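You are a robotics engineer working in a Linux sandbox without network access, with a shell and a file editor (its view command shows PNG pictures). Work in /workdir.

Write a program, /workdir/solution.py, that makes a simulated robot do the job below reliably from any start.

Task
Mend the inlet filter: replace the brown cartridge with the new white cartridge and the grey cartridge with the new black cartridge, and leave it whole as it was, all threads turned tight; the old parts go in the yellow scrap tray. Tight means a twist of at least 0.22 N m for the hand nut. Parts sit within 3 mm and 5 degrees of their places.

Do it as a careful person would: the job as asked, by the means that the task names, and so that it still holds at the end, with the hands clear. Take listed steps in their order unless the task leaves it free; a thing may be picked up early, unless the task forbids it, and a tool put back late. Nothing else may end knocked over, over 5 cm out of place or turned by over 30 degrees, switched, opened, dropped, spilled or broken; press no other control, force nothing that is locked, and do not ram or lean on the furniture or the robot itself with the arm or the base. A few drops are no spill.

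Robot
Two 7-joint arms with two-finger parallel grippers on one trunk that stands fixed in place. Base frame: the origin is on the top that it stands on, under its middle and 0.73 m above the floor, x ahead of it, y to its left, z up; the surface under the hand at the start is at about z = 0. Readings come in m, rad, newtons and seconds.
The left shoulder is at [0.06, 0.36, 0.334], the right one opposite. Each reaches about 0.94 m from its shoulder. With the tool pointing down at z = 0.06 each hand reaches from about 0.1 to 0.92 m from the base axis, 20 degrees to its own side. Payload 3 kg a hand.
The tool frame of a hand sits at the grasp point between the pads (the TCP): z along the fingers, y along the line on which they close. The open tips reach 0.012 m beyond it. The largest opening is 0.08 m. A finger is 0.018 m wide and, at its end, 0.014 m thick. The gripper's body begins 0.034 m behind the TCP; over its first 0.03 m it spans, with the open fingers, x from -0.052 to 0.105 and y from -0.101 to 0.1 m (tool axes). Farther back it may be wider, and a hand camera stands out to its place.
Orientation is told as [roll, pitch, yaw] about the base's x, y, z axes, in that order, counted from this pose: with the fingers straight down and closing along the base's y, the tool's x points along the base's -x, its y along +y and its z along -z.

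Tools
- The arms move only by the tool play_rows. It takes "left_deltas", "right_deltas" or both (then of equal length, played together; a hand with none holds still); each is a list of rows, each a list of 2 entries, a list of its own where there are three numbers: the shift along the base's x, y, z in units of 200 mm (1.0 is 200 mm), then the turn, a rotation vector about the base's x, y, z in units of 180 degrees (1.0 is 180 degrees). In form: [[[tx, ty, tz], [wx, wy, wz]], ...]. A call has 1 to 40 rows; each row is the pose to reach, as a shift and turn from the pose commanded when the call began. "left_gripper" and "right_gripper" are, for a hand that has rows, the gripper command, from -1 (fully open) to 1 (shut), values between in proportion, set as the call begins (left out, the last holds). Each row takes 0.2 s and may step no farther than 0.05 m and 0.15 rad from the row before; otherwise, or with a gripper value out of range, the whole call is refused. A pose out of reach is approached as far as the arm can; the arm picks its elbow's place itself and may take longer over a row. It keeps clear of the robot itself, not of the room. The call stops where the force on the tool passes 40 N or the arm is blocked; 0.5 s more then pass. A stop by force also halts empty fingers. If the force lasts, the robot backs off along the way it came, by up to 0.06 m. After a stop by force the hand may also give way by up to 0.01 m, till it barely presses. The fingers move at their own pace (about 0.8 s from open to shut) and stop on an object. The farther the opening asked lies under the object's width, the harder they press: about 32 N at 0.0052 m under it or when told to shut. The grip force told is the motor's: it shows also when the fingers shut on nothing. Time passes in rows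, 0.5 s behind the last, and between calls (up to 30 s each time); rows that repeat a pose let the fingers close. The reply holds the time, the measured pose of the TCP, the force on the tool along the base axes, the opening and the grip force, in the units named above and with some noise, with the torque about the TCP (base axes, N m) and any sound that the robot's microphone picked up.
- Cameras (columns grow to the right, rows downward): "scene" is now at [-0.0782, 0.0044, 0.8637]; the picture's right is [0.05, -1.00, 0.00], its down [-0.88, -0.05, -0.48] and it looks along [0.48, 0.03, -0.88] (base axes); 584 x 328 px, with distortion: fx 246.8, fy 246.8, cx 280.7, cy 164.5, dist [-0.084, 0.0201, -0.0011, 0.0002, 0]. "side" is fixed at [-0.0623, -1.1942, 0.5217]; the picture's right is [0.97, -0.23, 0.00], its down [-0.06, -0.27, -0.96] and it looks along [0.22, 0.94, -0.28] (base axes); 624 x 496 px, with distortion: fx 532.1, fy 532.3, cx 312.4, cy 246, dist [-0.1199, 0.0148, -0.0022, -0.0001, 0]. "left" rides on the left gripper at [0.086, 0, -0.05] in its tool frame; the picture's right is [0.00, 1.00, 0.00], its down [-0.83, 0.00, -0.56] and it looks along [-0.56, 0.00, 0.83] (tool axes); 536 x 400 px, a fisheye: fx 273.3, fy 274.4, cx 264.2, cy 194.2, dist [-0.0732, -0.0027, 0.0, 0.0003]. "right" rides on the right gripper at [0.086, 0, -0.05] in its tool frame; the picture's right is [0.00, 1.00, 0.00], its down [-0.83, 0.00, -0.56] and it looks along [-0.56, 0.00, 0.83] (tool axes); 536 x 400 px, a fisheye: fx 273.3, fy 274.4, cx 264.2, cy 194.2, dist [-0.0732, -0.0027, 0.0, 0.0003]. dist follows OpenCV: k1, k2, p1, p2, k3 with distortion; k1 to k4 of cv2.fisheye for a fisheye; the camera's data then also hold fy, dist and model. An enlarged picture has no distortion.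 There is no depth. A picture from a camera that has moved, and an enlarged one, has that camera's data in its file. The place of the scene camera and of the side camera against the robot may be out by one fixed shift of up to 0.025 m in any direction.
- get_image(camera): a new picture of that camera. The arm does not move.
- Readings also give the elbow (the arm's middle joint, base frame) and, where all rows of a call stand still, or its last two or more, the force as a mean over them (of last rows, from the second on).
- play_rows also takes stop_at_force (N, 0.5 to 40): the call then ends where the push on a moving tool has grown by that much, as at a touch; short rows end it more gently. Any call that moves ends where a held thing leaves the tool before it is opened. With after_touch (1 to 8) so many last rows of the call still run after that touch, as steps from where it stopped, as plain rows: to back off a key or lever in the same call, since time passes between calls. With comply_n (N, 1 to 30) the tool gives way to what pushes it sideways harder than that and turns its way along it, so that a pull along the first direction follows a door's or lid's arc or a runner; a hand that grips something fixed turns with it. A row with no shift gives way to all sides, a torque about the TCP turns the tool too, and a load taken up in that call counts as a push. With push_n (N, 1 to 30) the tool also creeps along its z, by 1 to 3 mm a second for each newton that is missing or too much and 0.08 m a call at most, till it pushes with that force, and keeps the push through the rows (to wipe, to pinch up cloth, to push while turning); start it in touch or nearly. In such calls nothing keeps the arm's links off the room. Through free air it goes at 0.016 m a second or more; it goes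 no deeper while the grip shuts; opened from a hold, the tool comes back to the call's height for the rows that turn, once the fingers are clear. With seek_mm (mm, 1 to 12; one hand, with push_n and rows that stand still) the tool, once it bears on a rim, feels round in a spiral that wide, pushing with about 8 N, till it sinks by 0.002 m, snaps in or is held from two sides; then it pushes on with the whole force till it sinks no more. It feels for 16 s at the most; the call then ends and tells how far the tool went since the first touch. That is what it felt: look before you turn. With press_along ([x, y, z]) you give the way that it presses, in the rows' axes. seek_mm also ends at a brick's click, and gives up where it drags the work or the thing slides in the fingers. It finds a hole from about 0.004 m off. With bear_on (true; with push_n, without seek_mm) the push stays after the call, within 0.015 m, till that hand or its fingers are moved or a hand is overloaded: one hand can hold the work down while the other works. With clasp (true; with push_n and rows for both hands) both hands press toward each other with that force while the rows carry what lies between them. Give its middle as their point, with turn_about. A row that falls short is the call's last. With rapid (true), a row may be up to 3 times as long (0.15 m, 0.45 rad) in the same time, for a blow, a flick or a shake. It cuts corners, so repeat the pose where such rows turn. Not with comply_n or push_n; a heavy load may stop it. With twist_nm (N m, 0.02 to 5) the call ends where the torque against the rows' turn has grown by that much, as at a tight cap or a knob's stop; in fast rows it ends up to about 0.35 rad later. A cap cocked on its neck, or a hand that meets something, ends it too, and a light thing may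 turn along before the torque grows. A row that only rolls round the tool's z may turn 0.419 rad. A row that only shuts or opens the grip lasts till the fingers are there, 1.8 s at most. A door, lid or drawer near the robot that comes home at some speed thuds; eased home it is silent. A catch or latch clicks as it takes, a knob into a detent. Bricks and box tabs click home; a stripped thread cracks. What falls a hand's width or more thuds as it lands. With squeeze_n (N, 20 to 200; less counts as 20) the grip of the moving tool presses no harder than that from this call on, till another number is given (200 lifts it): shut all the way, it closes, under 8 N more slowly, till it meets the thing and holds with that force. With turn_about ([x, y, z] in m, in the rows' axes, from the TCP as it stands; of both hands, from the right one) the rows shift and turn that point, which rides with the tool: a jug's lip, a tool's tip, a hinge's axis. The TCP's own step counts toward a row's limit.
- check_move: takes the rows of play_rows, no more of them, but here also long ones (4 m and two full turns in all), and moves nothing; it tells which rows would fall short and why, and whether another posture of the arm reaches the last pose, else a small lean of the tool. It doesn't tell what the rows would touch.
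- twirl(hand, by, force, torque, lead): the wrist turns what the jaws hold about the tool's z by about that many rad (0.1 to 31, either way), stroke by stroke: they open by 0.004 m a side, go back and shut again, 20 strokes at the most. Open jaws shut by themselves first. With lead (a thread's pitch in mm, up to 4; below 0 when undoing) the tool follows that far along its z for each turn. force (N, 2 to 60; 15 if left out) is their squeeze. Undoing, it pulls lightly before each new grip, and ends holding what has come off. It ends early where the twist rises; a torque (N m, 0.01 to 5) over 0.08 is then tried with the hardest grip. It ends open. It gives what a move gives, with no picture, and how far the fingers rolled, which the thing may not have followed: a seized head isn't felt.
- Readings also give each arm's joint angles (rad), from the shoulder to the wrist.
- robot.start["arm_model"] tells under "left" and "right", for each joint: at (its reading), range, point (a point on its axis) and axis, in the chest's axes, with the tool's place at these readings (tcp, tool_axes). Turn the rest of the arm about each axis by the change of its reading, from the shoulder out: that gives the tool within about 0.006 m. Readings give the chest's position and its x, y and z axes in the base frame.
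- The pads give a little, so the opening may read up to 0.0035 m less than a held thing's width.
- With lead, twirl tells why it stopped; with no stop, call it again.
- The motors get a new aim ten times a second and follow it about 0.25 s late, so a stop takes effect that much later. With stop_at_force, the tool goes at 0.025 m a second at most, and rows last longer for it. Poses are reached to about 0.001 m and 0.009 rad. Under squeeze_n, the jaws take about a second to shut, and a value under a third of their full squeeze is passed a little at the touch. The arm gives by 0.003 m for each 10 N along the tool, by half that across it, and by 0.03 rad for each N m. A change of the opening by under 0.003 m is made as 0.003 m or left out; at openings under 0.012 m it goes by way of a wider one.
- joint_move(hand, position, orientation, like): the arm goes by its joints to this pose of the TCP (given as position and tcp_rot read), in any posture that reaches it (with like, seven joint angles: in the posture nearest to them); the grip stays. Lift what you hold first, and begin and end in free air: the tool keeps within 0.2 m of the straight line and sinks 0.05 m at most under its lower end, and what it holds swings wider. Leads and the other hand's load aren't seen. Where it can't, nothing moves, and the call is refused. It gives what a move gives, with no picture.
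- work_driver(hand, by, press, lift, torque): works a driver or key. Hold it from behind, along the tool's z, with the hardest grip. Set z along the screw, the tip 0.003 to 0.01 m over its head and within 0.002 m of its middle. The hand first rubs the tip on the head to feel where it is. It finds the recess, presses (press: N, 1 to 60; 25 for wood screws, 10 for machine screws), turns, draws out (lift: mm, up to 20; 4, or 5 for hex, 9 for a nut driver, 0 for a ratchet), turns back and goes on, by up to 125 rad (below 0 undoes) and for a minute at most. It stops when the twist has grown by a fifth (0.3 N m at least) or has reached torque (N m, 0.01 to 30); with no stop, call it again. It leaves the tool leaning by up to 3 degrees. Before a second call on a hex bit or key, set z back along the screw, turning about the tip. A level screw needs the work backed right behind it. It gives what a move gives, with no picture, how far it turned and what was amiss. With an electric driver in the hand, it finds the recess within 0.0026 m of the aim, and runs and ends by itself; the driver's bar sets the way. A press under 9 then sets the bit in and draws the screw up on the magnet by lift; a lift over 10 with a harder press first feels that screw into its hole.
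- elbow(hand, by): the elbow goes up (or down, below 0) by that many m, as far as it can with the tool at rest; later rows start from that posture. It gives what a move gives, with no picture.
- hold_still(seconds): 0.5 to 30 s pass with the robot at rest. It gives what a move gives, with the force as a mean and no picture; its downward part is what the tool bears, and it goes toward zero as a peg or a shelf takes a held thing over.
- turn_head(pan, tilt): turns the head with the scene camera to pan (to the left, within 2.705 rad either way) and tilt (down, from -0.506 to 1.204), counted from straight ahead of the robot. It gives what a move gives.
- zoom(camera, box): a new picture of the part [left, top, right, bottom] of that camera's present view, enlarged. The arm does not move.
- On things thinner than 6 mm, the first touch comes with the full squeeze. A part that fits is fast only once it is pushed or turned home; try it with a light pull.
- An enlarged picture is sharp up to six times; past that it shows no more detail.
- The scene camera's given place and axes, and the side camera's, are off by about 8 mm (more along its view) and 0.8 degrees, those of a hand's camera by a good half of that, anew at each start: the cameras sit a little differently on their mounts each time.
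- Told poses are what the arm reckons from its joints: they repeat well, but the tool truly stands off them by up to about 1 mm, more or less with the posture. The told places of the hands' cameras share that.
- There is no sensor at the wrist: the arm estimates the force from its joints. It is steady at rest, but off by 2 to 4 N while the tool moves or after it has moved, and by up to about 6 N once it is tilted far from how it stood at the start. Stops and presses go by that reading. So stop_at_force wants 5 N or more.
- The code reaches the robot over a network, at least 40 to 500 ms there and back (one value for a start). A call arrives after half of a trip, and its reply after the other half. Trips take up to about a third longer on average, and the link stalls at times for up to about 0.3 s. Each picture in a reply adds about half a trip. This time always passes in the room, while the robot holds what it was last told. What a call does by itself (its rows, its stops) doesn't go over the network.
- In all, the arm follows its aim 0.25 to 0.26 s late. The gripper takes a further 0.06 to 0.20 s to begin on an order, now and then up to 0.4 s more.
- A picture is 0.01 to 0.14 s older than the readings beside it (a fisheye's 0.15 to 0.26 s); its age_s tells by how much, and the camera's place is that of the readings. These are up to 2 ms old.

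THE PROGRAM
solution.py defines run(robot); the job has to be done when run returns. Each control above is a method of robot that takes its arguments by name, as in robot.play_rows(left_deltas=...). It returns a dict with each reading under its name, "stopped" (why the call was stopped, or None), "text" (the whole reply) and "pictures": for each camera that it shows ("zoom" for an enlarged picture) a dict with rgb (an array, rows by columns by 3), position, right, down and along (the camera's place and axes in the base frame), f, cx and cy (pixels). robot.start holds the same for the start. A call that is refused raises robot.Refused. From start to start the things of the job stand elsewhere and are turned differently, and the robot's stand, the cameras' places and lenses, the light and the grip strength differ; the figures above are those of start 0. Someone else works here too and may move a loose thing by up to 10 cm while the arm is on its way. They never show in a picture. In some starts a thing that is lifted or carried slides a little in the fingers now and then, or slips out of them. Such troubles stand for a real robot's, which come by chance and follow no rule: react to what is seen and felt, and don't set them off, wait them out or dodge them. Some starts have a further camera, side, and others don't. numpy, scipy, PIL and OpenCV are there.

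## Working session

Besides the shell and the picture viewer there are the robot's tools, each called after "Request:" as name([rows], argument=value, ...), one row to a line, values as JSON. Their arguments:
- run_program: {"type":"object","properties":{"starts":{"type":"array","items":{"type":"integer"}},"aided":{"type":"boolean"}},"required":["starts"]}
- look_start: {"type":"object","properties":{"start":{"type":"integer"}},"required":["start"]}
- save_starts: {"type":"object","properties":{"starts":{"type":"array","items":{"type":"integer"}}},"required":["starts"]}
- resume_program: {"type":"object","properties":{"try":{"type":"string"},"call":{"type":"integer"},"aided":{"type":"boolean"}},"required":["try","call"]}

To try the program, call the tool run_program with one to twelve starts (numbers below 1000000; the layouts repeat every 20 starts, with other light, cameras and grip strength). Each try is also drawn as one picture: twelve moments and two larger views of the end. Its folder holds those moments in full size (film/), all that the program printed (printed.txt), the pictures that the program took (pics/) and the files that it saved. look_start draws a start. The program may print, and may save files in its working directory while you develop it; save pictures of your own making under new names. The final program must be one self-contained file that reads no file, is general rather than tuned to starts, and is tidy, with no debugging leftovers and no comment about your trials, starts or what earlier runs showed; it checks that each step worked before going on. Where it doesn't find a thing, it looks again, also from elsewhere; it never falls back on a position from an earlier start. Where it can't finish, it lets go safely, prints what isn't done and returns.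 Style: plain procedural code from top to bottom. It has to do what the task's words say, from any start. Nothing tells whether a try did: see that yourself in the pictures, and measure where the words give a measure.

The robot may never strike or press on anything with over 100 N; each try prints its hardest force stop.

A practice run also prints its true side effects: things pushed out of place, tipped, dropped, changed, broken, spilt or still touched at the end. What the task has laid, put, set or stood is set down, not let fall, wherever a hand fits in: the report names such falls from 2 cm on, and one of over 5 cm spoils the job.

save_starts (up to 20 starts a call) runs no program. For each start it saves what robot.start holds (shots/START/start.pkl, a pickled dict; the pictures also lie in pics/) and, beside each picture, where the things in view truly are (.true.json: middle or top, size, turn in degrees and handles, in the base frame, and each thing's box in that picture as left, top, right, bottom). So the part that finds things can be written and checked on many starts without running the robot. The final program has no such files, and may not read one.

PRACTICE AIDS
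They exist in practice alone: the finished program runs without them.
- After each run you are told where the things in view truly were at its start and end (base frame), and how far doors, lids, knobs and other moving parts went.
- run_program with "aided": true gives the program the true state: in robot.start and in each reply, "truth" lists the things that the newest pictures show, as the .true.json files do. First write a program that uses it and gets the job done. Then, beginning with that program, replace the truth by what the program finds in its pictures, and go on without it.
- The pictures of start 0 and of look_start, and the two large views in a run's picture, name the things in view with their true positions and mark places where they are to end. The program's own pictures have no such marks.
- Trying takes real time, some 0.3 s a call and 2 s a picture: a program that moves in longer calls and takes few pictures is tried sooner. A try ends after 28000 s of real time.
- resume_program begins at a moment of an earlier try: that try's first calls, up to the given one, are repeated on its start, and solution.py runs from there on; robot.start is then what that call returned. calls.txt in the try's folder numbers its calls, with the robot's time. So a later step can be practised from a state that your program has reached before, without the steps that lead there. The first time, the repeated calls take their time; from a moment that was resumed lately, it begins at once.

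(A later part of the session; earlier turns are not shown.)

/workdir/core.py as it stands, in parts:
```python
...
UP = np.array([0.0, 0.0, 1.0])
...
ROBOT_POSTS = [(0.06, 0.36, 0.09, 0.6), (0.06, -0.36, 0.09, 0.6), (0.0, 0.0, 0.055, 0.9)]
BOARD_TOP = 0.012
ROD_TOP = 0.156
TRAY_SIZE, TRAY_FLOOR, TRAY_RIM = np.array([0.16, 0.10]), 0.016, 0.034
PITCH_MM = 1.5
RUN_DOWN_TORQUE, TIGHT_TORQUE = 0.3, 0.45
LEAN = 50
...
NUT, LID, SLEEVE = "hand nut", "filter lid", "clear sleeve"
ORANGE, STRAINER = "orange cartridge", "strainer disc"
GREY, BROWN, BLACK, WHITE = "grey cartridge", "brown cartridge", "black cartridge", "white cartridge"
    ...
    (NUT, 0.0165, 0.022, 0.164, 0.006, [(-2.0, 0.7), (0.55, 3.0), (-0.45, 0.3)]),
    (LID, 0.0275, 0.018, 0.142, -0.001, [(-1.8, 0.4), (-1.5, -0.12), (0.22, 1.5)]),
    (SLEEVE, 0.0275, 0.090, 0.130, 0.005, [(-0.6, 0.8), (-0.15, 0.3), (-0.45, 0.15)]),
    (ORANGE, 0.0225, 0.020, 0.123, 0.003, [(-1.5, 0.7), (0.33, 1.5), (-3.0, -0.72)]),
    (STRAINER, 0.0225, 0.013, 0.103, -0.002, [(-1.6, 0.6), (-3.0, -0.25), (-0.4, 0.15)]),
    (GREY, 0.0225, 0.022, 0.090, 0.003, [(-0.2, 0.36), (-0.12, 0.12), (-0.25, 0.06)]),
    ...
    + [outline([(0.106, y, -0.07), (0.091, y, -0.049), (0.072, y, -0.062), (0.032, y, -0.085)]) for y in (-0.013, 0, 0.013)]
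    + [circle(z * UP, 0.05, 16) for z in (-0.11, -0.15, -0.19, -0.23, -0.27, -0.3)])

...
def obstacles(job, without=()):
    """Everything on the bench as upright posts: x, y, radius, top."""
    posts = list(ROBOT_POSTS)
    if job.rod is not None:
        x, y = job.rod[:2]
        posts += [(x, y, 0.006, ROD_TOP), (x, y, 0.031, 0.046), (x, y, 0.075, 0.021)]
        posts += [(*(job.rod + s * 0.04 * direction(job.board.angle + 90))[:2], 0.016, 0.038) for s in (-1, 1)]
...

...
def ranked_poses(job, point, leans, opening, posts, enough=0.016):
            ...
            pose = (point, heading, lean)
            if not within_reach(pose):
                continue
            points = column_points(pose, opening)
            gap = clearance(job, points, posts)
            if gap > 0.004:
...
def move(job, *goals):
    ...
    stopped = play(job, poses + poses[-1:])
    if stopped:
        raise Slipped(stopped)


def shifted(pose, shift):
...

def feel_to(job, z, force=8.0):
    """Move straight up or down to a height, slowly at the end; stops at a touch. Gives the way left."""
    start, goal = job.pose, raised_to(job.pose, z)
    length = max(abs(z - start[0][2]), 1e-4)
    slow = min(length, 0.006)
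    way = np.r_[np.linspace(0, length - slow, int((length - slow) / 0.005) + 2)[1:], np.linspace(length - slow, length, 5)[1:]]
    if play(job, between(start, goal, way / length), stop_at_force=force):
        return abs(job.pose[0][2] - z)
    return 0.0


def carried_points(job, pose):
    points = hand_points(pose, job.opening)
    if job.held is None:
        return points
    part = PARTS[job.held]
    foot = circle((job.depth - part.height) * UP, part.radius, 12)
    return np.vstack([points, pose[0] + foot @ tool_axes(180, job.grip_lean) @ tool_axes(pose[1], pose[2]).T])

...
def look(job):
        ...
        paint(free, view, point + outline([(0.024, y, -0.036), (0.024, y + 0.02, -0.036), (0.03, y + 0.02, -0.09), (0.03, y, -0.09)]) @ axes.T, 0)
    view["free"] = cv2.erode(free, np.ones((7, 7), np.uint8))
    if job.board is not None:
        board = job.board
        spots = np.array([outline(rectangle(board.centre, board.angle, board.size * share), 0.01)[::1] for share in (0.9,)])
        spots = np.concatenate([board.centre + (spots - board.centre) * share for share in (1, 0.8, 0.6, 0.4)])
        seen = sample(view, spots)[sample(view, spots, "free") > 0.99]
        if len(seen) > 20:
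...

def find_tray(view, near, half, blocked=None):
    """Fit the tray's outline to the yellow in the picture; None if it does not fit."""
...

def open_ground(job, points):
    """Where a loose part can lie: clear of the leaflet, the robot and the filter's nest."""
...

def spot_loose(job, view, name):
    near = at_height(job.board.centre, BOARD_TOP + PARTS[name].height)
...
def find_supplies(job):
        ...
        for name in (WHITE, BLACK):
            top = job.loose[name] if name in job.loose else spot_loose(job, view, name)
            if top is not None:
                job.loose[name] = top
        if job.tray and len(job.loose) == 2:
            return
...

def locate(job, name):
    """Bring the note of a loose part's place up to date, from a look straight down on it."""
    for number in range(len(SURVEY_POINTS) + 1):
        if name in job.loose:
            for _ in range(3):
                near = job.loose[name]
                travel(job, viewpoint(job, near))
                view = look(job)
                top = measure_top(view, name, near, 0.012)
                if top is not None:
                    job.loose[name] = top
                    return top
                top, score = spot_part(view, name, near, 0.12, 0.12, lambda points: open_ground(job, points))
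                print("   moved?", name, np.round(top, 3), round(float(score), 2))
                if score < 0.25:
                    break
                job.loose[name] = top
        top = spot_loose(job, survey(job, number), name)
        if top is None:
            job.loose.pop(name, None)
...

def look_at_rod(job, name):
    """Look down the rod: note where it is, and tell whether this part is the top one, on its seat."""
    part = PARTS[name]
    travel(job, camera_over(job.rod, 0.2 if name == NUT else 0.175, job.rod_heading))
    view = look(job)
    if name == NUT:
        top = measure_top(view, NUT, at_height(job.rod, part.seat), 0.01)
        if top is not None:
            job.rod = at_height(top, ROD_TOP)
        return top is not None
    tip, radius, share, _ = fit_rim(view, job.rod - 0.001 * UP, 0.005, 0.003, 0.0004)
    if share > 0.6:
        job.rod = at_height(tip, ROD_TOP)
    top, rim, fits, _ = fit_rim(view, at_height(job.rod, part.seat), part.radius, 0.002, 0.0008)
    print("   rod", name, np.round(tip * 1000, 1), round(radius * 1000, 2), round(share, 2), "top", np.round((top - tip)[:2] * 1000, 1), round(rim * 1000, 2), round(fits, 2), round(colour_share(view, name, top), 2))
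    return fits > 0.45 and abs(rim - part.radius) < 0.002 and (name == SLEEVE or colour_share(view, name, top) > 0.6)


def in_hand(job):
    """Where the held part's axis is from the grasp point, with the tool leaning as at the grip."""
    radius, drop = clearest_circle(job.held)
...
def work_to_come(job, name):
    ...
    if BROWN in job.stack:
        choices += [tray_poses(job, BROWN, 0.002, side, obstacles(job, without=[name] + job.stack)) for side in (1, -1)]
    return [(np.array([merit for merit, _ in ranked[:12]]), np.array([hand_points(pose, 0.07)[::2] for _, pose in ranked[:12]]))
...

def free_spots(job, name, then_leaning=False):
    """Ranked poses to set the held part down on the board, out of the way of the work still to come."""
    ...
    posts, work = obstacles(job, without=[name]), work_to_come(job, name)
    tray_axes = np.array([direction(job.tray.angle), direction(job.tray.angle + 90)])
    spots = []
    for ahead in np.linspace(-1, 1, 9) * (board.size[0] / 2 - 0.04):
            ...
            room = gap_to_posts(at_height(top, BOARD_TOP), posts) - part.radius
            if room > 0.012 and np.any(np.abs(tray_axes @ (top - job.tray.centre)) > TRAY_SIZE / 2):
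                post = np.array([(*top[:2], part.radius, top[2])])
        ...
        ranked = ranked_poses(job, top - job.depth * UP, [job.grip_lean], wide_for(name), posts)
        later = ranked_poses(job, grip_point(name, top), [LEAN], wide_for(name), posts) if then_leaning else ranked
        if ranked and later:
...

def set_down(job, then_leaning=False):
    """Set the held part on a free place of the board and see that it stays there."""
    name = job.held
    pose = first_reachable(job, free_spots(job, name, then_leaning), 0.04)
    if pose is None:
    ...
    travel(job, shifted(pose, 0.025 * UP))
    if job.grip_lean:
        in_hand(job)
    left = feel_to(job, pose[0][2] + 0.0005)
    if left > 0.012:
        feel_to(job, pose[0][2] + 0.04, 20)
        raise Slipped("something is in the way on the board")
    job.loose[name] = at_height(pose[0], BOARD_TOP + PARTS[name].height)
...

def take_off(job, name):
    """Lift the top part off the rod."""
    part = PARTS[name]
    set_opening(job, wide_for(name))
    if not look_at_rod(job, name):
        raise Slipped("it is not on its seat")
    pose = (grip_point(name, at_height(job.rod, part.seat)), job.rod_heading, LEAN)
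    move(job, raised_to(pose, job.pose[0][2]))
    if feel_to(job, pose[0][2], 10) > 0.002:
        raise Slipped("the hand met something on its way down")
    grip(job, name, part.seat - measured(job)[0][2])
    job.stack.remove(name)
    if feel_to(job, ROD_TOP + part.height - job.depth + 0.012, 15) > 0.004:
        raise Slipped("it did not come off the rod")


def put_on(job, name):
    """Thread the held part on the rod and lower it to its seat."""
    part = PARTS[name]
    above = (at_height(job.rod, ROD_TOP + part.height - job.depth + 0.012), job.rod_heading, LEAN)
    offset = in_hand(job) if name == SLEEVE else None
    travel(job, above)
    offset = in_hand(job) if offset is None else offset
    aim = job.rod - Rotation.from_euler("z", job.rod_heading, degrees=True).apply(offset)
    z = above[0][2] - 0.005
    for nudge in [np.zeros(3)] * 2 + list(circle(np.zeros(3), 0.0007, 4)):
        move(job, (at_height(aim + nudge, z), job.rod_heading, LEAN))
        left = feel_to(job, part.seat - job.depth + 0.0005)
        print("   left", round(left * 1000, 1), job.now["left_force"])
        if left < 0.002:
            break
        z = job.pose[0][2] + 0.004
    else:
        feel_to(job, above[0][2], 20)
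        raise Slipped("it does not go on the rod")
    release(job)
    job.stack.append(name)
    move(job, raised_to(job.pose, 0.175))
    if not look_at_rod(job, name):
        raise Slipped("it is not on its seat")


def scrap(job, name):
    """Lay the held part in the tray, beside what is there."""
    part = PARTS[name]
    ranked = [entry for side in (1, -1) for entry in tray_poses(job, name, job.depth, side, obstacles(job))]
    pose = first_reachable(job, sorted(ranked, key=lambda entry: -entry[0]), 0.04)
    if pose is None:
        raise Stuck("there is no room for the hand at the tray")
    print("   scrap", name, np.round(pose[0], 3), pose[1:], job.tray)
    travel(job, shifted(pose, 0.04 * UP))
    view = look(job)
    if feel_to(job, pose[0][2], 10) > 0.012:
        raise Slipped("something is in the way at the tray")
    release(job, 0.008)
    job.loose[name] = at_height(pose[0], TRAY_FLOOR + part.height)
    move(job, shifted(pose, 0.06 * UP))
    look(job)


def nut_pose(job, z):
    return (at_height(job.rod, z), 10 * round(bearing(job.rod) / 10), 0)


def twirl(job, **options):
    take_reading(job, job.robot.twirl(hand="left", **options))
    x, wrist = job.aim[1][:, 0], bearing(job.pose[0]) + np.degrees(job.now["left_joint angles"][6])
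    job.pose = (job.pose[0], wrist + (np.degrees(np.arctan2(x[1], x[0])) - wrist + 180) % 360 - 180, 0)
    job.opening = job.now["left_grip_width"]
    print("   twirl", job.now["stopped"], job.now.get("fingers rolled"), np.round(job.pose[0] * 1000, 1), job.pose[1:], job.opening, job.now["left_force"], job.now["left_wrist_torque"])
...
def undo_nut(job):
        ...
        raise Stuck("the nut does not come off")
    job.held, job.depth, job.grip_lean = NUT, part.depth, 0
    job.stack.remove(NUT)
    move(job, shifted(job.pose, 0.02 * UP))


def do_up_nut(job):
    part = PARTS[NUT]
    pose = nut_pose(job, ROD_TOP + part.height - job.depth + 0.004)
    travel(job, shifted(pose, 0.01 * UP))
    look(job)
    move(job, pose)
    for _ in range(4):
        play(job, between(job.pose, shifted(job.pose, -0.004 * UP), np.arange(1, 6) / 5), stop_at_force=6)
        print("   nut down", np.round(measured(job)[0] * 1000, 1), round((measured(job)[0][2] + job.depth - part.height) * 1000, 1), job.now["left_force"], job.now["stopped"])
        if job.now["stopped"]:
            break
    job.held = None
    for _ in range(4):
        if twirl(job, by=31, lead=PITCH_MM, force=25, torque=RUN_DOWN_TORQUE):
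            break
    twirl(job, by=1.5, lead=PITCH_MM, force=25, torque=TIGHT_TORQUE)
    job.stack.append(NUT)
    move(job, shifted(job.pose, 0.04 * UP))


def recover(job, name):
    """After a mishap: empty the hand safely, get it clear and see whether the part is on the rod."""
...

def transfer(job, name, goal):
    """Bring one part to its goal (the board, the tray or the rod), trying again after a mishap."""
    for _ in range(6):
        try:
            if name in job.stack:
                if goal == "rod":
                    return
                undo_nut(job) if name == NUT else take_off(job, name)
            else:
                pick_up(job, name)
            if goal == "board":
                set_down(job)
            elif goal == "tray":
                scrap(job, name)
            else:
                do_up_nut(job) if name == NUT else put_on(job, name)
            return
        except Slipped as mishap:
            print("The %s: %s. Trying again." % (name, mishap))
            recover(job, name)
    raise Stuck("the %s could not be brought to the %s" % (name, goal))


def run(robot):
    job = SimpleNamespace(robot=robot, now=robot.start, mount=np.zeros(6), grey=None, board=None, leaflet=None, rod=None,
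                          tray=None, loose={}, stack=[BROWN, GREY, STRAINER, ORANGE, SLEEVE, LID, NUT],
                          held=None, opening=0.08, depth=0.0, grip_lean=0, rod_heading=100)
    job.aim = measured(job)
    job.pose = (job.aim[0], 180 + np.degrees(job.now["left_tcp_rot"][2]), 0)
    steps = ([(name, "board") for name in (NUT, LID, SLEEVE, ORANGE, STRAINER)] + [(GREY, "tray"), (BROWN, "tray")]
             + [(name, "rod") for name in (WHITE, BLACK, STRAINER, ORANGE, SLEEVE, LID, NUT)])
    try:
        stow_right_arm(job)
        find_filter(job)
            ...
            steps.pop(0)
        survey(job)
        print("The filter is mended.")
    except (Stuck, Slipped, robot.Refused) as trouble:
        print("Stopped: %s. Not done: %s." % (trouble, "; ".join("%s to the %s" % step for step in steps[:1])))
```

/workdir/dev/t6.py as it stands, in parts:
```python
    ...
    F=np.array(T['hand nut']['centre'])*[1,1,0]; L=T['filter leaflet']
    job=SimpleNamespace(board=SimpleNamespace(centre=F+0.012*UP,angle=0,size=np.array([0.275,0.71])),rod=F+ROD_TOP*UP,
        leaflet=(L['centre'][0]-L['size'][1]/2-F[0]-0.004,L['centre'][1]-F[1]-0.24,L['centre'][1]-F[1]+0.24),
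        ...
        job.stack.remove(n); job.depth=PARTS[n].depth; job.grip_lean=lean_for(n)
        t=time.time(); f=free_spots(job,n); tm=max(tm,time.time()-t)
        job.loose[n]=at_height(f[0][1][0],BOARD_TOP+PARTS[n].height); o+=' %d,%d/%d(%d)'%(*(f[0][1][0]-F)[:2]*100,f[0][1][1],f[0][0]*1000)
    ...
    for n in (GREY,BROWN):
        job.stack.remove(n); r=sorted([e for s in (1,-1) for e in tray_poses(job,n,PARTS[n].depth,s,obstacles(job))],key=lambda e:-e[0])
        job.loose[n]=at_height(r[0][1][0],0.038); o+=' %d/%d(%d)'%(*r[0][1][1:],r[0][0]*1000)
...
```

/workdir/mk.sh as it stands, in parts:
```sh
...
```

View /workdir/v/a.png

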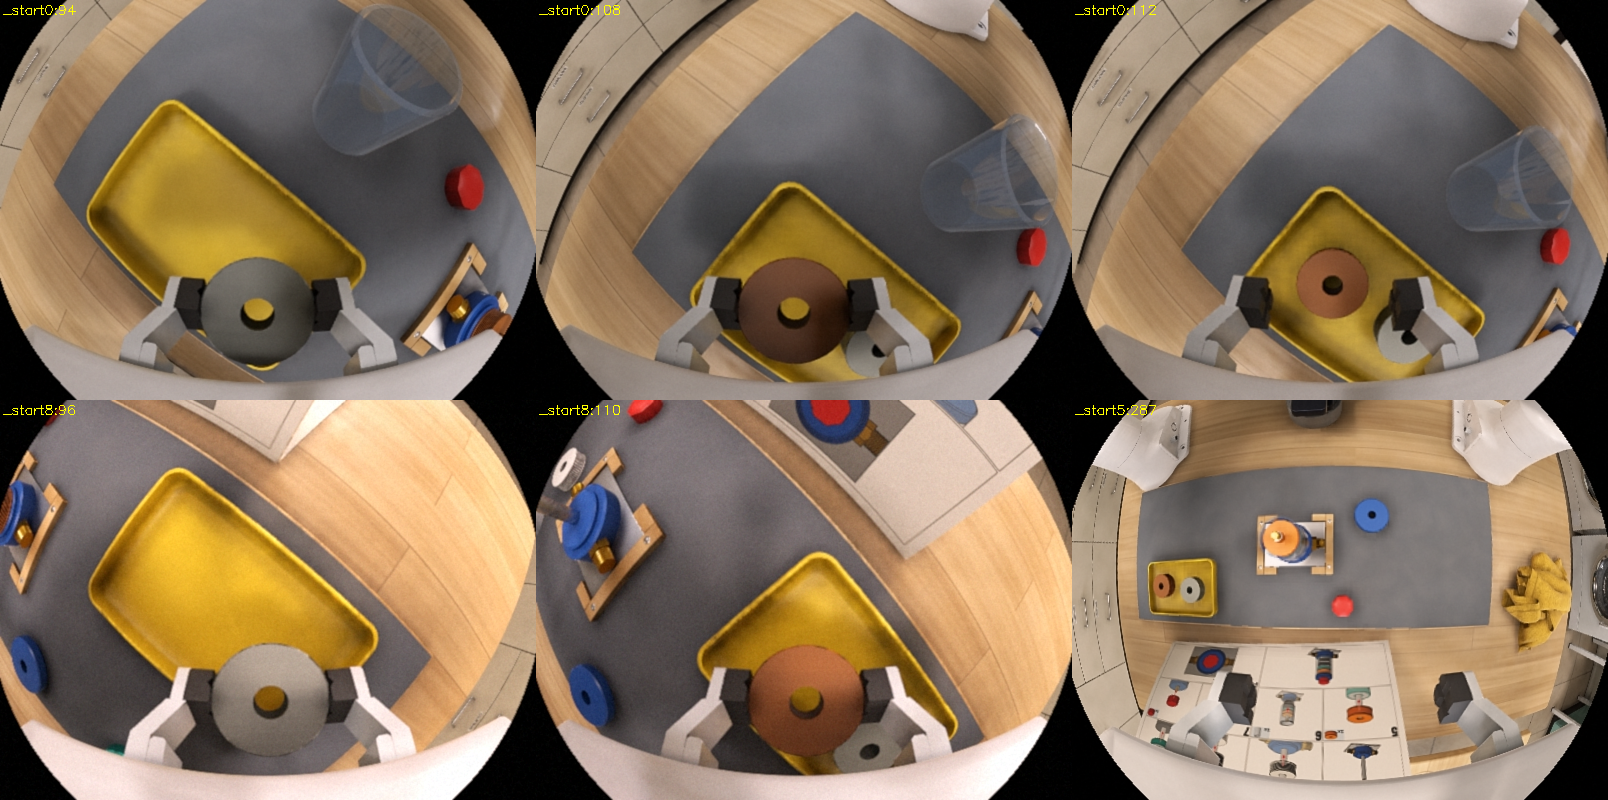

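```bash
cd /workdir && cp core.py core_v020.py && python3 - <<'E'
import re
s=open('core.py').read()
def rep(a,b,n=1):
    global s
    assert s.count(a)>=1,a
    assert n!=1 or s.count(a)==1,(s.count(a),a)
    s=s.replace(a,b)
def func(name,new):
    global s
    m=re.search(r'^def %s\(.*?(?=^\S|\Z)'%name,s,re.S|re.M) if False else re.search(r'^def %s\([^\n]*\n(?:(?:[ \t][^\n]*)?\n)*'%name,s,re.M)
    assert m,name
    s=s[:m.start()]+(new.strip('\n')+'\n\n\n' if new.strip() else '')+s[m.end():]

rep("ROD_TOP = 0.156\n","ROD_TOP, ROD_SHOULDER = 0.156, 0.141\n")
rep("PITCH_MM = 1.5\n","PITCH_MM, LEAST_RUN_DOWN = 1.5, 32.0\n")
rep("(LID, 0.0275, 0.018, 0.142, -0.001,","(LID, 0.0275, 0.018, 0.142, -0.0025,")
rep("(STRAINER, 0.0225, 0.013, 0.103, -0.002,","(STRAINER, 0.0225, 0.013, 0.103, -0.0025,")
rep("[circle(z * UP, 0.05, 16) for z in (-0.11, -0.15, -0.19, -0.23, -0.27, -0.3)]","[circle(z * UP, 0.05, 16) for z in np.arange(-0.11, -0.3, -0.02)]")
rep("posts = list(ROBOT_POSTS)\n","posts = ROBOT_POSTS + job.felt\n")
rep("(x, y, 0.006, ROD_TOP), (x, y, 0.031, 0.046)","(x, y, 0.014, ROD_TOP), (x, y, 0.031, 0.046)")
rep("""            if not within_reach(pose):
                continue
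            points = column_points(pose, opening)
""","""            if not within_reach(pose) or any(np.linalg.norm((point - failed[0])[:2]) < 0.03 and abs(heading - failed[1]) < 25
                                             for failed in job.blocked):
                continue
            points = column_points(pose, opening)
""")
rep("""    if stopped:
        raise Slipped(stopped)
""","""    if stopped:
        job.blocked.append(goals[-1])
        raise Slipped(stopped)
""")
func('feel_to','''
def feel_to(job, z, force=8.0):
    """Move straight up or down to a height, slowly at the end, and give the way left if it meets something.

    The force reading is rough, so a touch counts when it stops the hand twice at one height.
    """
    goal, left = raised_to(job.pose, z), np.inf
    for _ in range(8):
        length = max(abs(z - job.pose[0][2]), 1e-4)
        slow = min(length, 0.006)
        way = np.r_[np.linspace(0, length - slow, int((length - slow) / 0.005) + 2)[1:], np.linspace(length - slow, length, 5)[1:]]
        if not play(job, between(job.pose, goal, way / length), stop_at_force=force):
            return 0.0
        before, left = left, abs(job.pose[0][2] - z)
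        if left < 0.002 or before - left < 0.0015:
            break
    return left
''')
func('carried_points','''
def held_points(job, pose):
    """The rims of the held part."""
    return pose[0] + job.load @ tool_axes(pose[1], pose[2]).T


def carried_points(job, pose):
    points = hand_points(pose, job.opening)
    return points if job.held is None else np.vstack([points, held_points(job, pose)])
''')
func('grip','''
def note_held(job, name, depth):
    part = PARTS[name]
    rims = np.vstack([circle(z * UP, part.radius, 12) for z in (depth, depth - part.height)])
    job.held, job.depth, job.grip_lean, job.load = name, depth, job.pose[2], rims @ tool_axes(180, job.pose[2])


def grip(job, name, depth):
    job.now = job.robot.play_rows(left_deltas=[[[0, 0, 0], [0, 0, 0]]] * 4, left_gripper=1.0, squeeze_n=35)
    job.opening = job.now["left_grip_width"]
    if abs(job.opening - 2 * PARTS[name].radius) > 0.004:
        raise Slipped("the fingers did not close on it")
    note_held(job, name, depth)
    print("   grip", name, job.now["time"], job.now["left_position"], job.opening, job.now["left_grip_force"])
''')
rep("""    view["free"] = cv2.erode(free, np.ones((7, 7), np.uint8))
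""","""    if job.held:
        paint(free, view, held_points(job, job.pose), 0)
    view["free"] = cv2.erode(free, np.ones((7, 7), np.uint8))
""")
rep("""        spots = np.array([outline(rectangle(board.centre, board.angle, board.size * share), 0.01)[::1] for share in (0.9,)])
        spots = np.concatenate([board.centre + (spots - board.centre) * share for share in (1, 0.8, 0.6, 0.4)])
""","""        edge = outline(rectangle(np.zeros(3), board.angle, board.size), 0.01)
        spots = np.array([board.centre + edge * share for share in (0.9, 0.72, 0.54, 0.36)])
""")
func('find_tray','''
def find_tray(view, near, half, parts_in_it=0):
    """Fit the tray's outline to the yellow in the picture; None if it does not fit."""
    free = view["free"] > 0
    yellow = matches(view, cv2.GaussianBlur(view["rgb"].astype(np.float32), (0, 0), 0.8), TRAY_COLOUR) & free
    points = grid(at_height(near, TRAY_RIM), half, half, 0.002)
    worth = np.where(yellow, 1.0, -0.7) * free

    def covered(guess):
        mask = np.zeros(free.shape, np.uint8)
        centre = at_height(guess, TRAY_RIM)
        paint(mask, view, np.vstack([outline(rectangle(centre, guess[2] * 500, TRAY_SIZE)),
                                     outline(rectangle(at_height(centre, BOARD_TOP), guess[2] * 500, TRAY_SIZE - 0.006))]), 1)
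        return mask > 0

    best = None
    patches = cv2.dilate((sample(dict(view, yellow=yellow), points, "yellow") > 0.5).astype(np.uint8), np.ones((3, 3)))
    for patch in blobs(patches)[:3]:
        centre, angle, _ = box_round(points[patch])
        for turn in (90, 0):
            guess = np.r_[centre[:2], (angle + turn) / 500]
            fit = minimize(lambda guess: -worth[covered(guess)].sum(), guess, method="Nelder-Mead",
                           options={"initial_simplex": guess + np.vstack([np.zeros(3), 0.012 * np.eye(3)]), "xatol": 3e-4, "fatol": 5})
            inside = covered(fit.x)
            around = (cv2.dilate(inside.astype(np.uint8), np.ones((15, 15))) > 0) & ~inside & free
            merit = yellow[inside].sum() / max(free[inside].sum(), 1) - 2 * yellow[around].sum() / max(around.sum(), 1)
            if free[inside].mean() > 0.25 and merit > 0.72 - 0.13 * parts_in_it and (best is None or merit > best[0]):
                best = (merit, SimpleNamespace(centre=at_height(fit.x, TRAY_FLOOR), angle=fit.x[2] * 500))
    return best and best[1]
''')
func('open_ground','''
def within(patch, size, point):
    """Whether a point is over the board or the tray, taken to have this size."""
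    along, across = ((point - patch.centre) @ direction(patch.angle + turn) for turn in (0, 90))
    return abs(along) < size[0] / 2 and abs(across) < size[1] / 2


def in_tray(job, point):
    return job.tray is not None and within(job.tray, TRAY_SIZE - 0.02, point)


def floor_at(job, point):
    if in_tray(job, point):
        return TRAY_FLOOR
    return BOARD_TOP if within(job.board, job.board.size, point) else 0.0


def open_ground(job, name, points):
    """Where a loose part can lie: clear of the leaflet, the robot, the filter and the other parts."""
    ground = gap_to_leaflet(job, points * [1, 1, 0]) > 0.008
    others = [(*top[:2], PARTS[other].radius, 0) for other, top in job.loose.items() if other != name]
    for x, y, radius, _ in ROBOT_POSTS + [(*job.rod[:2], 0.031, 0)] + others:
        ground &= np.hypot(points[..., 0] - x, points[..., 1] - y) > radius + 0.008
    return ground
''')
func('spot_loose','''
def spot_loose(job, view, name, near=None, half=0.12):
    """Look for an upright loose part near a place, or all over the bench, and note it if it is seen."""
    if near is None:
        near, half = at_height(job.board.centre, BOARD_TOP + PARTS[name].height), 0.48
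    top, score = spot_part(view, name, near, min(half, 0.3), half, lambda points: open_ground(job, name, points))
    print("   spot", name, half, np.round(top, 3), round(float(score), 2))
    if score > 0.25:
        z = floor_at(job, top) + PARTS[name].height
        job.loose[name] = view["at"] + (top - view["at"]) * (z - view["at"][2]) / (top[2] - view["at"][2])
    return score > 0.25


def follow_tray(job, view):
    """Note where the tray is now; what lies in it has moved along. Tells whether it was seen."""
    inside = [name for name, top in job.loose.items() if in_tray(job, top)]
    tray = find_tray(view, job.tray.centre, 0.22, len(inside))
    print("   tray", tray)
    if tray is not None:
        turn = (tray.angle - job.tray.angle + 90) % 180 - 90
        if np.linalg.norm(tray.centre - job.tray.centre) > 0.006 or abs(turn) > 6:
            for name in inside:
                job.loose[name] = tray.centre + Rotation.from_euler("z", turn, degrees=True).apply(job.loose[name] - job.tray.centre)
            job.tray = tray
    return tray is not None


def shows_in_tray(job, view, name):
    """Whether the part's noted place is in the tray and hides the tray's yellow there."""
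    top = job.loose.get(name)
    if top is None or not in_tray(job, top):
        return False
    return matches(view, sample(view, circle(top, 0.5 * PARTS[name].radius)[None]), TRAY_COLOUR).mean() < 0.35


def take_stock(job):
    """Look over the board and bring the notes of the tray and the loose parts up to date."""
    view = survey(job)
    follow_tray(job, view)
    job.felt = []
    for name, top in list(job.loose.items()):
        if not shows_in_tray(job, view, name) and not spot_loose(job, view, name, top, 0.012):
            spot_loose(job, view, name, top)
    return view
''')
rep("""            top = job.loose[name] if name in job.loose else spot_loose(job, view, name)
            if top is not None:
                job.loose[name] = top
""","""            if name not in job.loose:
                spot_loose(job, view, name)
""")
func('locate','''
def locate(job, name):
    """Bring the note of a loose part's place up to date, from a look straight down on it."""
    for number in range(len(SURVEY_POINTS) + 1):
        if name in job.loose:
            for _ in range(3):
                near = job.loose[name]
                travel(job, viewpoint(job, near))
                view = look(job)
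                top = measure_top(view, name, near, 0.012)
                if top is not None:
                    job.loose[name] = top
                    return top
                if not spot_loose(job, view, name, near):
                    break
            del job.loose[name]
        spot_loose(job, survey(job, number), name)
    raise Stuck("the %s was not found" % name)
''')
func('look_at_rod','''
def look_at_rod(job, name):
    """Look down the rod and note where it is. Gives the height of this part if it is the top one there, else None."""
    part = PARTS[name]
    travel(job, camera_over(job.rod, 0.2 if name == NUT else 0.18, job.rod_heading))
    view = look(job)
    if name == NUT:
        return None if measure_top(view, NUT, at_height(job.rod, part.seat), 0.01) is None else part.seat
    tip, radius, share, _ = fit_rim(view, job.rod - 0.001 * UP, 0.005, 0.003, 0.0004)
    if share > 0.6:
        job.rod = at_height(tip, ROD_TOP)
    heights = [part.seat] + [part.seat + 0.006] * (name in (SLEEVE, LID)) + [ROD_SHOULDER + part.height] * (name != SLEEVE)
    for z in heights:
        top, rim, fits, _ = fit_rim(view, at_height(job.rod, z), part.radius, 0.002, 0.0008)
        print("   rod", name, z, np.round(tip * 1000, 1), round(radius * 1000, 2), round(share, 2), "top", np.round((top - tip)[:2] * 1000, 1), round(rim * 1000, 2), round(fits, 2), round(colour_share(view, name, top), 2))
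        if (fits > 0.45 and abs(rim - part.radius) < (0.0007 if name in (SLEEVE, LID) else 0.002)
                and (name == SLEEVE or colour_share(view, name, top) > 0.6)):
            return z
    return None
''')
rep("""    tray_axes = np.array([direction(job.tray.angle), direction(job.tray.angle + 90)])
""","")
rep("np.any(np.abs(tray_axes @ (top - job.tray.centre)) > TRAY_SIZE / 2)","not in_tray(job, top)")
rep("""    if job.grip_lean:
        in_hand(job)
    left = feel_to(job, pose[0][2] + 0.0005)
    if left > 0.012:
        feel_to(job, pose[0][2] + 0.04, 20)
        raise""","""    if feel_to(job, pose[0][2] + 0.0005) > 0.011:
        job.felt.append((*pose[0][:2], 0.04, 0.035))
        raise""")
func('take_off','''
def take_off(job, name):
    """Lift the top part off the rod."""
    part = PARTS[name]
    set_opening(job, wide_for(name))
    z = look_at_rod(job, name)
    if z is None:
        raise Slipped("it does not show on the rod")
    pose = (grip_point(name, at_height(job.rod, z)), job.rod_heading, LEAN)
    move(job, raised_to(pose, job.pose[0][2]))
    if feel_to(job, pose[0][2], 10) > 0.002:
        raise Slipped("the hand met something on its way down")
    grip(job, name, z - measured(job)[0][2])
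    job.stack.remove(name)
    if feel_to(job, ROD_TOP + part.height - job.depth + 0.016, 15) > 0.004:
        raise Slipped("it did not come off the rod")
''')
func('put_on','''
def put_on(job, name):
    """Thread the held part on the rod and lower it to its seat, feeling round wherever it catches."""
    part = PARTS[name]
    above = (at_height(job.rod, ROD_TOP + part.height - job.depth + 0.016), job.rod_heading, LEAN)
    offset = in_hand(job) if name == SLEEVE else None
    travel(job, above)
    offset = in_hand(job) if offset is None else offset
    aim = job.rod - Rotation.from_euler("z", job.rod_heading, degrees=True).apply(offset)
    z, near_seat = above[0][2] - 0.005, 0
    for nudge in np.vstack([np.zeros((2, 3)), circle(np.zeros(3), 0.0007, 4), circle(np.zeros(3), 0.0013, 6)]):
        move(job, (at_height(aim + nudge, z), job.rod_heading, LEAN))
        left = feel_to(job, part.seat - job.depth + 0.0005)
        print("   left", round(left * 1000, 1), job.now["left_force"])
        # A part that has slid in the fingers reaches its seat early.
        near_seat += left < 0.012
        if left < 0.002 or near_seat > 5:
            break
        z = job.pose[0][2] + 0.004
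    if left >= 0.012:
        raise Slipped("it does not go on the rod")
    release(job)
    job.stack.append(name)
    move(job, raised_to(job.pose, 0.18))
    if look_at_rod(job, name) != part.seat:
        raise Slipped("it is not on its seat")
''')
func('scrap','''
def scrap(job, name):
    """Lay the held part in the tray, beside what is there."""
    for _ in range(3):
        tray = job.tray
        ranked = [entry for side in (1, -1) for entry in tray_poses(job, name, job.depth, side, obstacles(job))]
        pose = first_reachable(job, sorted(ranked, key=lambda entry: -entry[0]), 0.05)
        if pose is None:
            raise Stuck("there is no room for the hand at the tray")
        print("   scrap", name, np.round(pose[0], 3), pose[1:], job.tray)
        travel(job, shifted(pose, 0.05 * UP))
        if not follow_tray(job, look(job)):
            raise Slipped("the tray is not under it")
        if job.tray is tray:
            break
    else:
        raise Slipped("the tray keeps moving")
    if feel_to(job, pose[0][2], 10) > 0.011:
        raise Slipped("something is in the way at the tray")
    release(job, 0.008)
    job.loose[name] = at_height(pose[0], TRAY_FLOOR + PARTS[name].height)
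    move(job, shifted(pose, 0.06 * UP))
    view = look(job)
    follow_tray(job, view)
    if not shows_in_tray(job, view, name):
        raise Slipped("it does not show in the tray")
''')
rep("""    job.held, job.depth, job.grip_lean = NUT, part.depth, 0
    job.stack.remove(NUT)
""","""    note_held(job, NUT, part.depth)
    job.stack.remove(NUT)
""")
func('do_up_nut','''
def do_up_nut(job):
    """Set the nut on the rod, run it down and tighten it."""
    part = PARTS[NUT]
    pose = nut_pose(job, ROD_TOP + part.height - job.depth + 0.004)
    travel(job, shifted(pose, 0.012 * UP))
    left = feel_to(job, pose[0][2] - 0.014, 6)
    print("   nut down", left, round((measured(job)[0][2] + job.depth - part.height) * 1000, 1), job.now["left_force"])
    job.held, rolled = None, 0.0
    job.stack.append(NUT)
    for _ in range(4):
        stop = twirl(job, by=31, lead=PITCH_MM, force=25, torque=RUN_DOWN_TORQUE)
        rolled += job.now["fingers rolled"]
        if stop:
            break
    if "torque" not in stop or rolled < LEAST_RUN_DOWN:
        raise Slipped("it did not run down the thread")
    if not any("torque" in twirl(job, by=1.5, lead=PITCH_MM, force=25, torque=TIGHT_TORQUE) for _ in range(2)):
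        raise Slipped("it did not get tight")
    move(job, shifted(job.pose, 0.04 * UP))
''')
func('recover','''
def clear_hand(job):
    """Lift the hand straight up, and set down what it holds."""
    if job.held and still_held(job):
        over_rod = np.linalg.norm((job.pose[0] - job.rod)[:2]) < 0.03
        z = ROD_TOP + PARTS[job.held].height - job.depth + 0.016 if over_rod else job.pose[0][2] + 0.04
        if z > job.pose[0][2] and feel_to(job, z, 25) > 0.004:
            release(job)
        else:
            set_down(job)
    job.held = None
    if job.now["left_grip_width"] < job.opening + 0.004:
        set_opening(job, min(0.08, job.opening + 0.016))
    move(job, raised_to(job.pose, max(job.pose[0][2] + 0.02, 0.2)))


def recover(job, name):
    """After a mishap: empty the hand and see whether the part is on the rod. Gives its height there, or None."""
    clear_hand(job)
    set_opening(job, wide_for(name))
    z = look_at_rod(job, name)
    job.stack = [other for other in job.stack if other != name] + [name] * (z is not None)
    return z
''')
func('transfer','''
def transfer(job, name, goal):
    """Bring one part to its goal (the board, the tray or the rod), trying again after a mishap."""
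    for attempt in range(8):
        try:
            if attempt and recover(job, name) == PARTS[name].seat and goal == "rod" and name != NUT:
                return
            view = take_stock(job)
            if goal == "tray" and shows_in_tray(job, view, name):
                return
            if name not in job.stack:
                pick_up(job, name)
            elif name == NUT:
                undo_nut(job)
            else:
                take_off(job, name)
            if goal == "board":
                set_down(job)
            elif goal == "tray":
                scrap(job, name)
            elif name == NUT:
                do_up_nut(job)
            else:
                put_on(job, name)
            return
        except Slipped as mishap:
            print("The %s: %s. Trying again." % (name, mishap))
    raise Stuck("the %s could not be brought to the %s" % (name, goal))
''')
rep("held=None, opening=0.08,","felt=[], blocked=[], held=None, load=None, opening=0.08,")
rep("""(WHITE, BLACK, STRAINER, ORANGE, SLEEVE, LID, NUT)])
""","""(WHITE, BLACK, STRAINER, ORANGE, SLEEVE, LID, NUT)]
             + [(GREY, "tray"), (BROWN, "tray")])
""")
rep("""        survey(job)
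        print("The filter is mended.")""","""        print("The filter is mended.")""")
rep("""for step in steps[:1])))
""","""for step in steps[:1])))
        try:
            clear_hand(job)
        except (Stuck, Slipped, robot.Refused):
            print("The hand could not be cleared.")
""")
open('core.py','w').write(s.rstrip('\n')+'\n')
E
sed -i 's/rod=F+ROD_TOP\*UP,/rod=F+ROD_TOP*UP,felt=[],blocked=[],/' dev/t6.py; sh mk.sh; (python3 dev/t6.py 0 1 2 3 4 5 6 7 8 9 > /tmp/a.txt &  python3 dev/t6.py 10 11 12 13 14 15 16 17 18 19 > /tmp/b.txt; wait); cat /tmp/a.txt /tmp/b.txt | cut -d'|' -f1,3,4
```

```text
 0 h110 | 220/36(4) 40/30(3) | UP160/0(15) 60(10) 180(14) 120(15) 130(15) 120(15) 120(15) t1.3
 1 h110 | 220/36(4) 50/42(4) | 230(14) 50(12) 170(5) 160(15) 130(15) 150(15) 100(15) t2.5
 2 h110 | 220/36(4) 220/42(1) | 260(6) 100(10) 110(11) 110(15) 160(14) 150(15) 170(15) t2.0
 3 h110 | 220/36(4) 50/30(2) | 80(14) UP160/0(15) 240(7) 170(9) 140(15) 150(15) 100(15) t2.7
 4 h110 | 220/36(3) 50/42(4) | 90(9) 150(15) 140(15) 180(14) 160(15) 110(15) 170(15) t2.4
 5 h110 | 220/30(2) 50/30(1) | 220(6) UP100/0(15) 0(0) 140(15) 160(14) 130(15) 170(15) t2.7
 6 h110 | 220/36(4) 50/42(4) | UP30/0(13) 140(15) 150(12) 250(13) 120(15) 150(15) 100(15) t2.2
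 7 h110 | 140/30(4) 220/36(5) | UP170/0(15) UP100/15(12) 180(12) 120(14) 130(15) 120(15) 100(15) t2.5
 8 h110 | 40/30(3) 130/30(3) | 240(5) 270(6) 40(13) 170(14) 150(15) 150(15) 100(15) t2.2
 9 h110 | 220/36(4) 220/42(1) | 120(15) UP20/0(12) 210(14) 170(15) 160(14) 150(15) 100(15) t2.2
10 h110 | 220/36(4) 50/30(2) | 140(15) UP170/0(15) 220(14) 170(9) 140(15) 160(15) 100(15) t3.0
11 h110 | 40/30(3) 220/36(3) | 90(4) 120(6) 120(14) 180(14) 140(15) 120(15) 120(15) t2.5
12 h110 | 40/30(3) 130/30(3) | 40(12) 150(15) 120(14) 180(14) 140(15) 110(15) 170(15) t1.8
13 h110 | 40/30(3) 120/36(3) | 40(2) 250(14) 230(14) 180(14) 150(15) 110(15) 170(15) t2.7
14 h110 | 220/36(4) 50/42(3) | UP170/0(15) 230(6) 110(14) 160(15) 110(15) 190(15) 80(15) t2.1
15 h110 | 220/36(4) 50/42(4) | 190(15) 50(13) 180(14) 170(15) 150(15) 110(15) 170(15) t1.2
16 h110 | 220/36(4) 220/42(1) | 60(11) 40(7) 30(11) 160(15) 160(14) 190(14) 110(15) t1.8
17 h110 | 220/30(2) 220/42(1) | 190(9) UP140/0(15) 190(7) 100(14) 130(15) 160(14) 110(15) t1.8
18 h110 | 220/30(2) 50/30(2) | 210(14) UP110/0(15) 50(9) 120(15) 120(15) 180(14) 170(15) t2.6
19 h110 | 220/36(4) 50/42(4) | 250(13) 50(12) 190(7) 160(15) 120(15) 150(15) 100(15) t2.0
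```

```bash
cd /workdir && cat > dev/ed.py <<'E'
import re
s=open('/workdir/core.py').read()
def rep(a,b):
    global s
    assert s.count(a)==1,(s.count(a),a)
    s=s.replace(a,b)
def func(name,new):
    global s
    m=re.search(r'^def %s\([^\n]*\n(?:(?:[ \t][^\n]*)?\n)*'%name,s,re.M)
    assert m,name
    s=s[:m.start()]+(new.strip('\n')+'\n\n\n' if new.strip() else '')+s[m.end():]
def before(name,new):
    global s
    i=s.index('\ndef %s('%name)+1
    s=s[:i]+new.strip('\n')+'\n\n\n'+s[i:]
def save(): open('/workdir/core.py','w').write(s.rstrip('\n')+'\n')
E
python3 - <<'E'
exec(open('dev/ed.py').read())
func('look_at_rod','''
def height_on_rod(job, view, name):
    part = PARTS[name]
    if name == NUT:
        return None if measure_top(view, NUT, at_height(job.rod, part.seat), 0.01) is None else part.seat
    tip, radius, share, _ = fit_rim(view, job.rod - 0.001 * UP, 0.005, 0.003, 0.0004)
    if share > 0.6:
        job.rod = at_height(tip, ROD_TOP)
    # The sleeve and the lid can catch on the step that centres them; the other parts on the rod's shoulder.
    wide = name in (SLEEVE, LID)
    for z in [part.seat] + [part.seat + 0.006] * wide + [ROD_SHOULDER + part.height] * (name != SLEEVE):
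        top, rim, fits, _ = fit_rim(view, at_height(job.rod, z), part.radius, 0.002, 0.0008)
        print("   rod", name, z, np.round(tip * 1000, 1), round(radius * 1000, 2), round(share, 2), "top", np.round((top - tip)[:2] * 1000, 1), round(rim * 1000, 2), round(fits, 2), round(colour_share(view, name, top), 2))
        if fits > 0.45 and abs(rim - part.radius) < (0.0007 if wide else 0.002) and (name == SLEEVE or colour_share(view, name, top) > 0.6):
            return z
    return None


def look_at_rod(job, name):
    """Look down the rod and note where it is. Gives the height of this part if it is the top one there, else None."""
    for z, turn in ((0.18, 0), (0.19, 25), (0.2, 0)):
        travel(job, camera_over(job.rod, z + 0.02 * (name == NUT), job.rod_heading + turn))
        height = height_on_rod(job, look(job), name)
        if height is not None:
            return height
    return None
''')
rep("    move(job, raised_to(pose, job.pose[0][2]))\n    if feel_to(job, pose[0][2], 10) > 0.002:\n        raise Slipped(\"the hand met something on its way down\")\n    grip(job, name, z","    move(job, raised_to(pose, max(0.18, pose[0][2] + 0.02)))\n    if feel_to(job, pose[0][2], 10) > 0.002:\n        raise Slipped(\"the hand met something on its way down\")\n    grip(job, name, z")
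func('tray_poses','''
def tray_poses(job, name, depth, grip_lean, side, posts):
    """Ranked poses that lay a part in one half of the tray; a leaning hand leans less there, to clear the rim."""
    part, ranked = PARTS[name], []
    top = job.tray.centre + side * 0.034 * direction(job.tray.angle)
    if any(np.linalg.norm((other - top)[:2]) < 2 * part.radius + 0.004 for other in job.loose.values()):
        return []
    for tilt in (8, 14, 20) if grip_lean > 40 else (0,):
        z = TRAY_FLOOR + (part.height - depth) * np.cos(np.radians(tilt)) + part.radius * np.sin(np.radians(tilt)) + 0.001
        ranked += [(merit - 2e-4 * tilt, pose)
                   for merit, pose in ranked_poses(job, at_height(top, z), [grip_lean - tilt], 2 * part.radius + 0.007, posts)]
    return sorted(ranked, key=lambda entry: -entry[0])
''')
rep("tray_poses(job, BROWN, 0.002, side,","tray_poses(job, BROWN, 0.002, LEAN, side,")
rep("tray_poses(job, name, job.depth, side, obstacles(job))]","tray_poses(job, name, job.depth, job.grip_lean, side, obstacles(job))]")
rep('raise Stuck("there is no room for the hand at the tray")','raise Slipped("there is no room for the hand at the tray")')
func('pick_up','''
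def pick_up(job, name, leans):
    """Take a loose part with the hand at one of these leans.

    A part that cannot be got at so, or that does not lie flat on the open board, is first moved to a free place.
    """
    for _ in range(4):
        set_opening(job, 0.08)
        top = locate(job, name)
        posts = obstacles(job, without=[name])
        flat = within(job.board, job.board.size - 2 * PARTS[name].radius, top) and np.linalg.norm((top - job.rod)[:2]) > 0.08
        pose = first_reachable(job, ranked_poses(job, grip_point(name, top), leans, wide_for(name), posts), 0.04) if flat else None
        direct = pose is not None
        for higher in (0.0, 0.004, 0.008):
            point = grip_point(name, top) + higher * UP
            pose = pose or first_reachable(job, ranked_poses(job, point, [0, 15, 30, LEAN], wide_for(name), posts), 0.04)
        if pose is None:
            raise Stuck("there is no room for the hand at the %s" % name)
        print("   pick", name, np.round(pose[0], 4), pose[1:])
        travel(job, shifted(pose, 0.04 * UP))
        set_opening(job, wide_for(name))
        view = look(job)
        if pose[2] == LEAN and name != NUT:
            again = measure_top(view, name, top, 0.006)
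            if again is None:
                continue
            job.loose[name] = again
            pose = shifted(pose, again - top)
            move(job, shifted(pose, 0.03 * UP))
        elif colour_share(view, name, top) < 0.6:
            continue
        if feel_to(job, pose[0][2], 10) > 0.004:
            job.blocked.append(pose)
            raise Slipped("the hand met something on its way down")
        grip(job, name, top[2] - measured(job)[0][2])
        del job.loose[name]
        move(job, shifted(pose, 0.03 * UP))
        if direct:
            return
        set_down(job, leans[0])
    raise Slipped("it could not be taken")
''')
rep("def free_spots(job, name, then_leaning=False):","def free_spots(job, name, next_lean):")
rep("later = ranked_poses(job, grip_point(name, top), [LEAN], wide_for(name), posts) if then_leaning else ranked","later = ranked if next_lean == job.grip_lean else ranked_poses(job, grip_point(name, top), [next_lean], wide_for(name), posts)")
rep('''def set_down(job, then_leaning=False):
    """Set the held part on a free place of the board and see that it stays there."""''','''def set_down(job, next_lean):
    """Set the held part on a free place of the board, where a hand at the given lean can take it again."""''')
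rep("free_spots(job, name, then_leaning)","free_spots(job, name, next_lean)")
rep("        else:\n            set_down(job)\n","        else:\n            set_down(job, lean_for(job.held))\n")
rep("                set_down(job)\n","                set_down(job, lean_for(name))\n")
rep("                pick_up(job, name)\n",'                pick_up(job, name, [0, 15, 30] if goal == "tray" else [lean_for(name)])\n')
save()
E
sed -i 's/free_spots(job,n)/free_spots(job,n,lean_for(n))/; s/PARTS\[n\].depth,s,/PARTS[n].depth,50,s,/' dev/t6.py; sh mk.sh; python3 dev/t6.py 7
```

```text
 7 h110 | -7,-10/100(23) 0,18/200(22) -9,15/130(23) 2,31/120(20) -9,-23/180(18) | 140/30(4) 220/36(5) | UP170/0(15) UP100/15(12) 180(12) 120(14) 130(15) 120(15) 100(15) t2.3
```

Request:
run_program(starts=[7], aided=true)

```text
start 7: the program ran to its end; ended at 1254 s after 433 calls; force stops 0; side effects: none; picture: runs/021_start7/film.png
truly, at the start (base frame, m): white cartridge middle [0.398, 0.086, 0.023], turned -106.0 degrees; black cartridge middle [0.238, 0.131, 0.023], turned 142.0 degrees; strainer disc middle [0.272, 0.025, 0.097], turned -90.0 degrees; orange cartridge middle [0.272, 0.025, 0.113], turned -90.0 degrees; clear sleeve middle [0.272, 0.025, 0.085], turned -90.0 degrees; filter lid middle [0.272, 0.025, 0.133], turned -90.0 degrees; hand nut middle [0.272, 0.025, 0.153], turned -90.0 degrees; brown cartridge middle [0.272, 0.025, 0.057], turned -90.0 degrees; grey cartridge middle [0.272, 0.025, 0.079], turned -90.0 degrees; scrap tray top [0.342, -0.195, 0.016], turned -90.0 degrees; filter leaflet middle [0.541, -0.009, 0.133], turned -90.0 degrees; filter head middle [0.272, 0.025, 0.084], turned -90.0 degrees
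truly, at the end (base frame, m): white cartridge middle [0.272, 0.025, 0.057], turned 65.0 degrees; black cartridge middle [0.272, 0.025, 0.079], turned 3.0 degrees; strainer disc middle [0.272, 0.025, 0.096], turned -87.0 degrees; orange cartridge middle [0.272, 0.025, 0.113], turned -85.0 degrees; clear sleeve middle [0.211, 0.263, 0.057], turned -66.0 degrees; filter lid middle [0.295, 0.207, 0.021], turned 1.0 degrees; hand nut middle [0.2, -0.078, 0.023], turned -111.0 degrees; brown cartridge middle [0.345, -0.234, 0.027], turned -65.0 degrees; grey cartridge middle [0.344, -0.163, 0.027], turned 15.0 degrees; scrap tray top [0.342, -0.195, 0.016], turned -90.0 degrees; yellow scrap tray middle [0.342, -0.195, 0.023], turned -90.0 degrees; filter leaflet middle [0.541, -0.009, 0.133], turned -90.0 degrees; filter head middle [0.272, 0.025, 0.084], turned -90.0 degrees; grey work board middle [0.272, 0.025, 0.011], turned -90.0 degrees; folded pink t-shirt middle [0.168, -0.247, -0.131], turned -90.0 degrees; folded blue t-shirt middle [0.175, -0.25, -0.152], turned -91.0 degrees
solution.py:600: RuntimeWarning: Mean of empty slice.
  if free[inside].mean() > 0.25 and merit > 0.72 - 0.13 * parts_in_it and (best is None or merit > best[0]):
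  ret = ret.dtype.type(ret / rcount)
The orange cartridge: it left the fingers. Trying again.
The clear sleeve: the arm fell short. Trying again.
The clear sleeve: the arm fell short. Trying again.
The clear sleeve: the arm fell short. Trying again.
The clear sleeve: the arm fell short. Trying again.
The clear sleeve: the arm fell short. Trying again.
The clear sleeve: the arm fell short. Trying again.
The clear sleeve: the arm fell short. Trying again.
The clear sleeve: the arm fell short. Trying again.
Stopped: the clear sleeve could not be brought to the rod. Not done: clear sleeve to the rod.
The hand could not be cleared.
```

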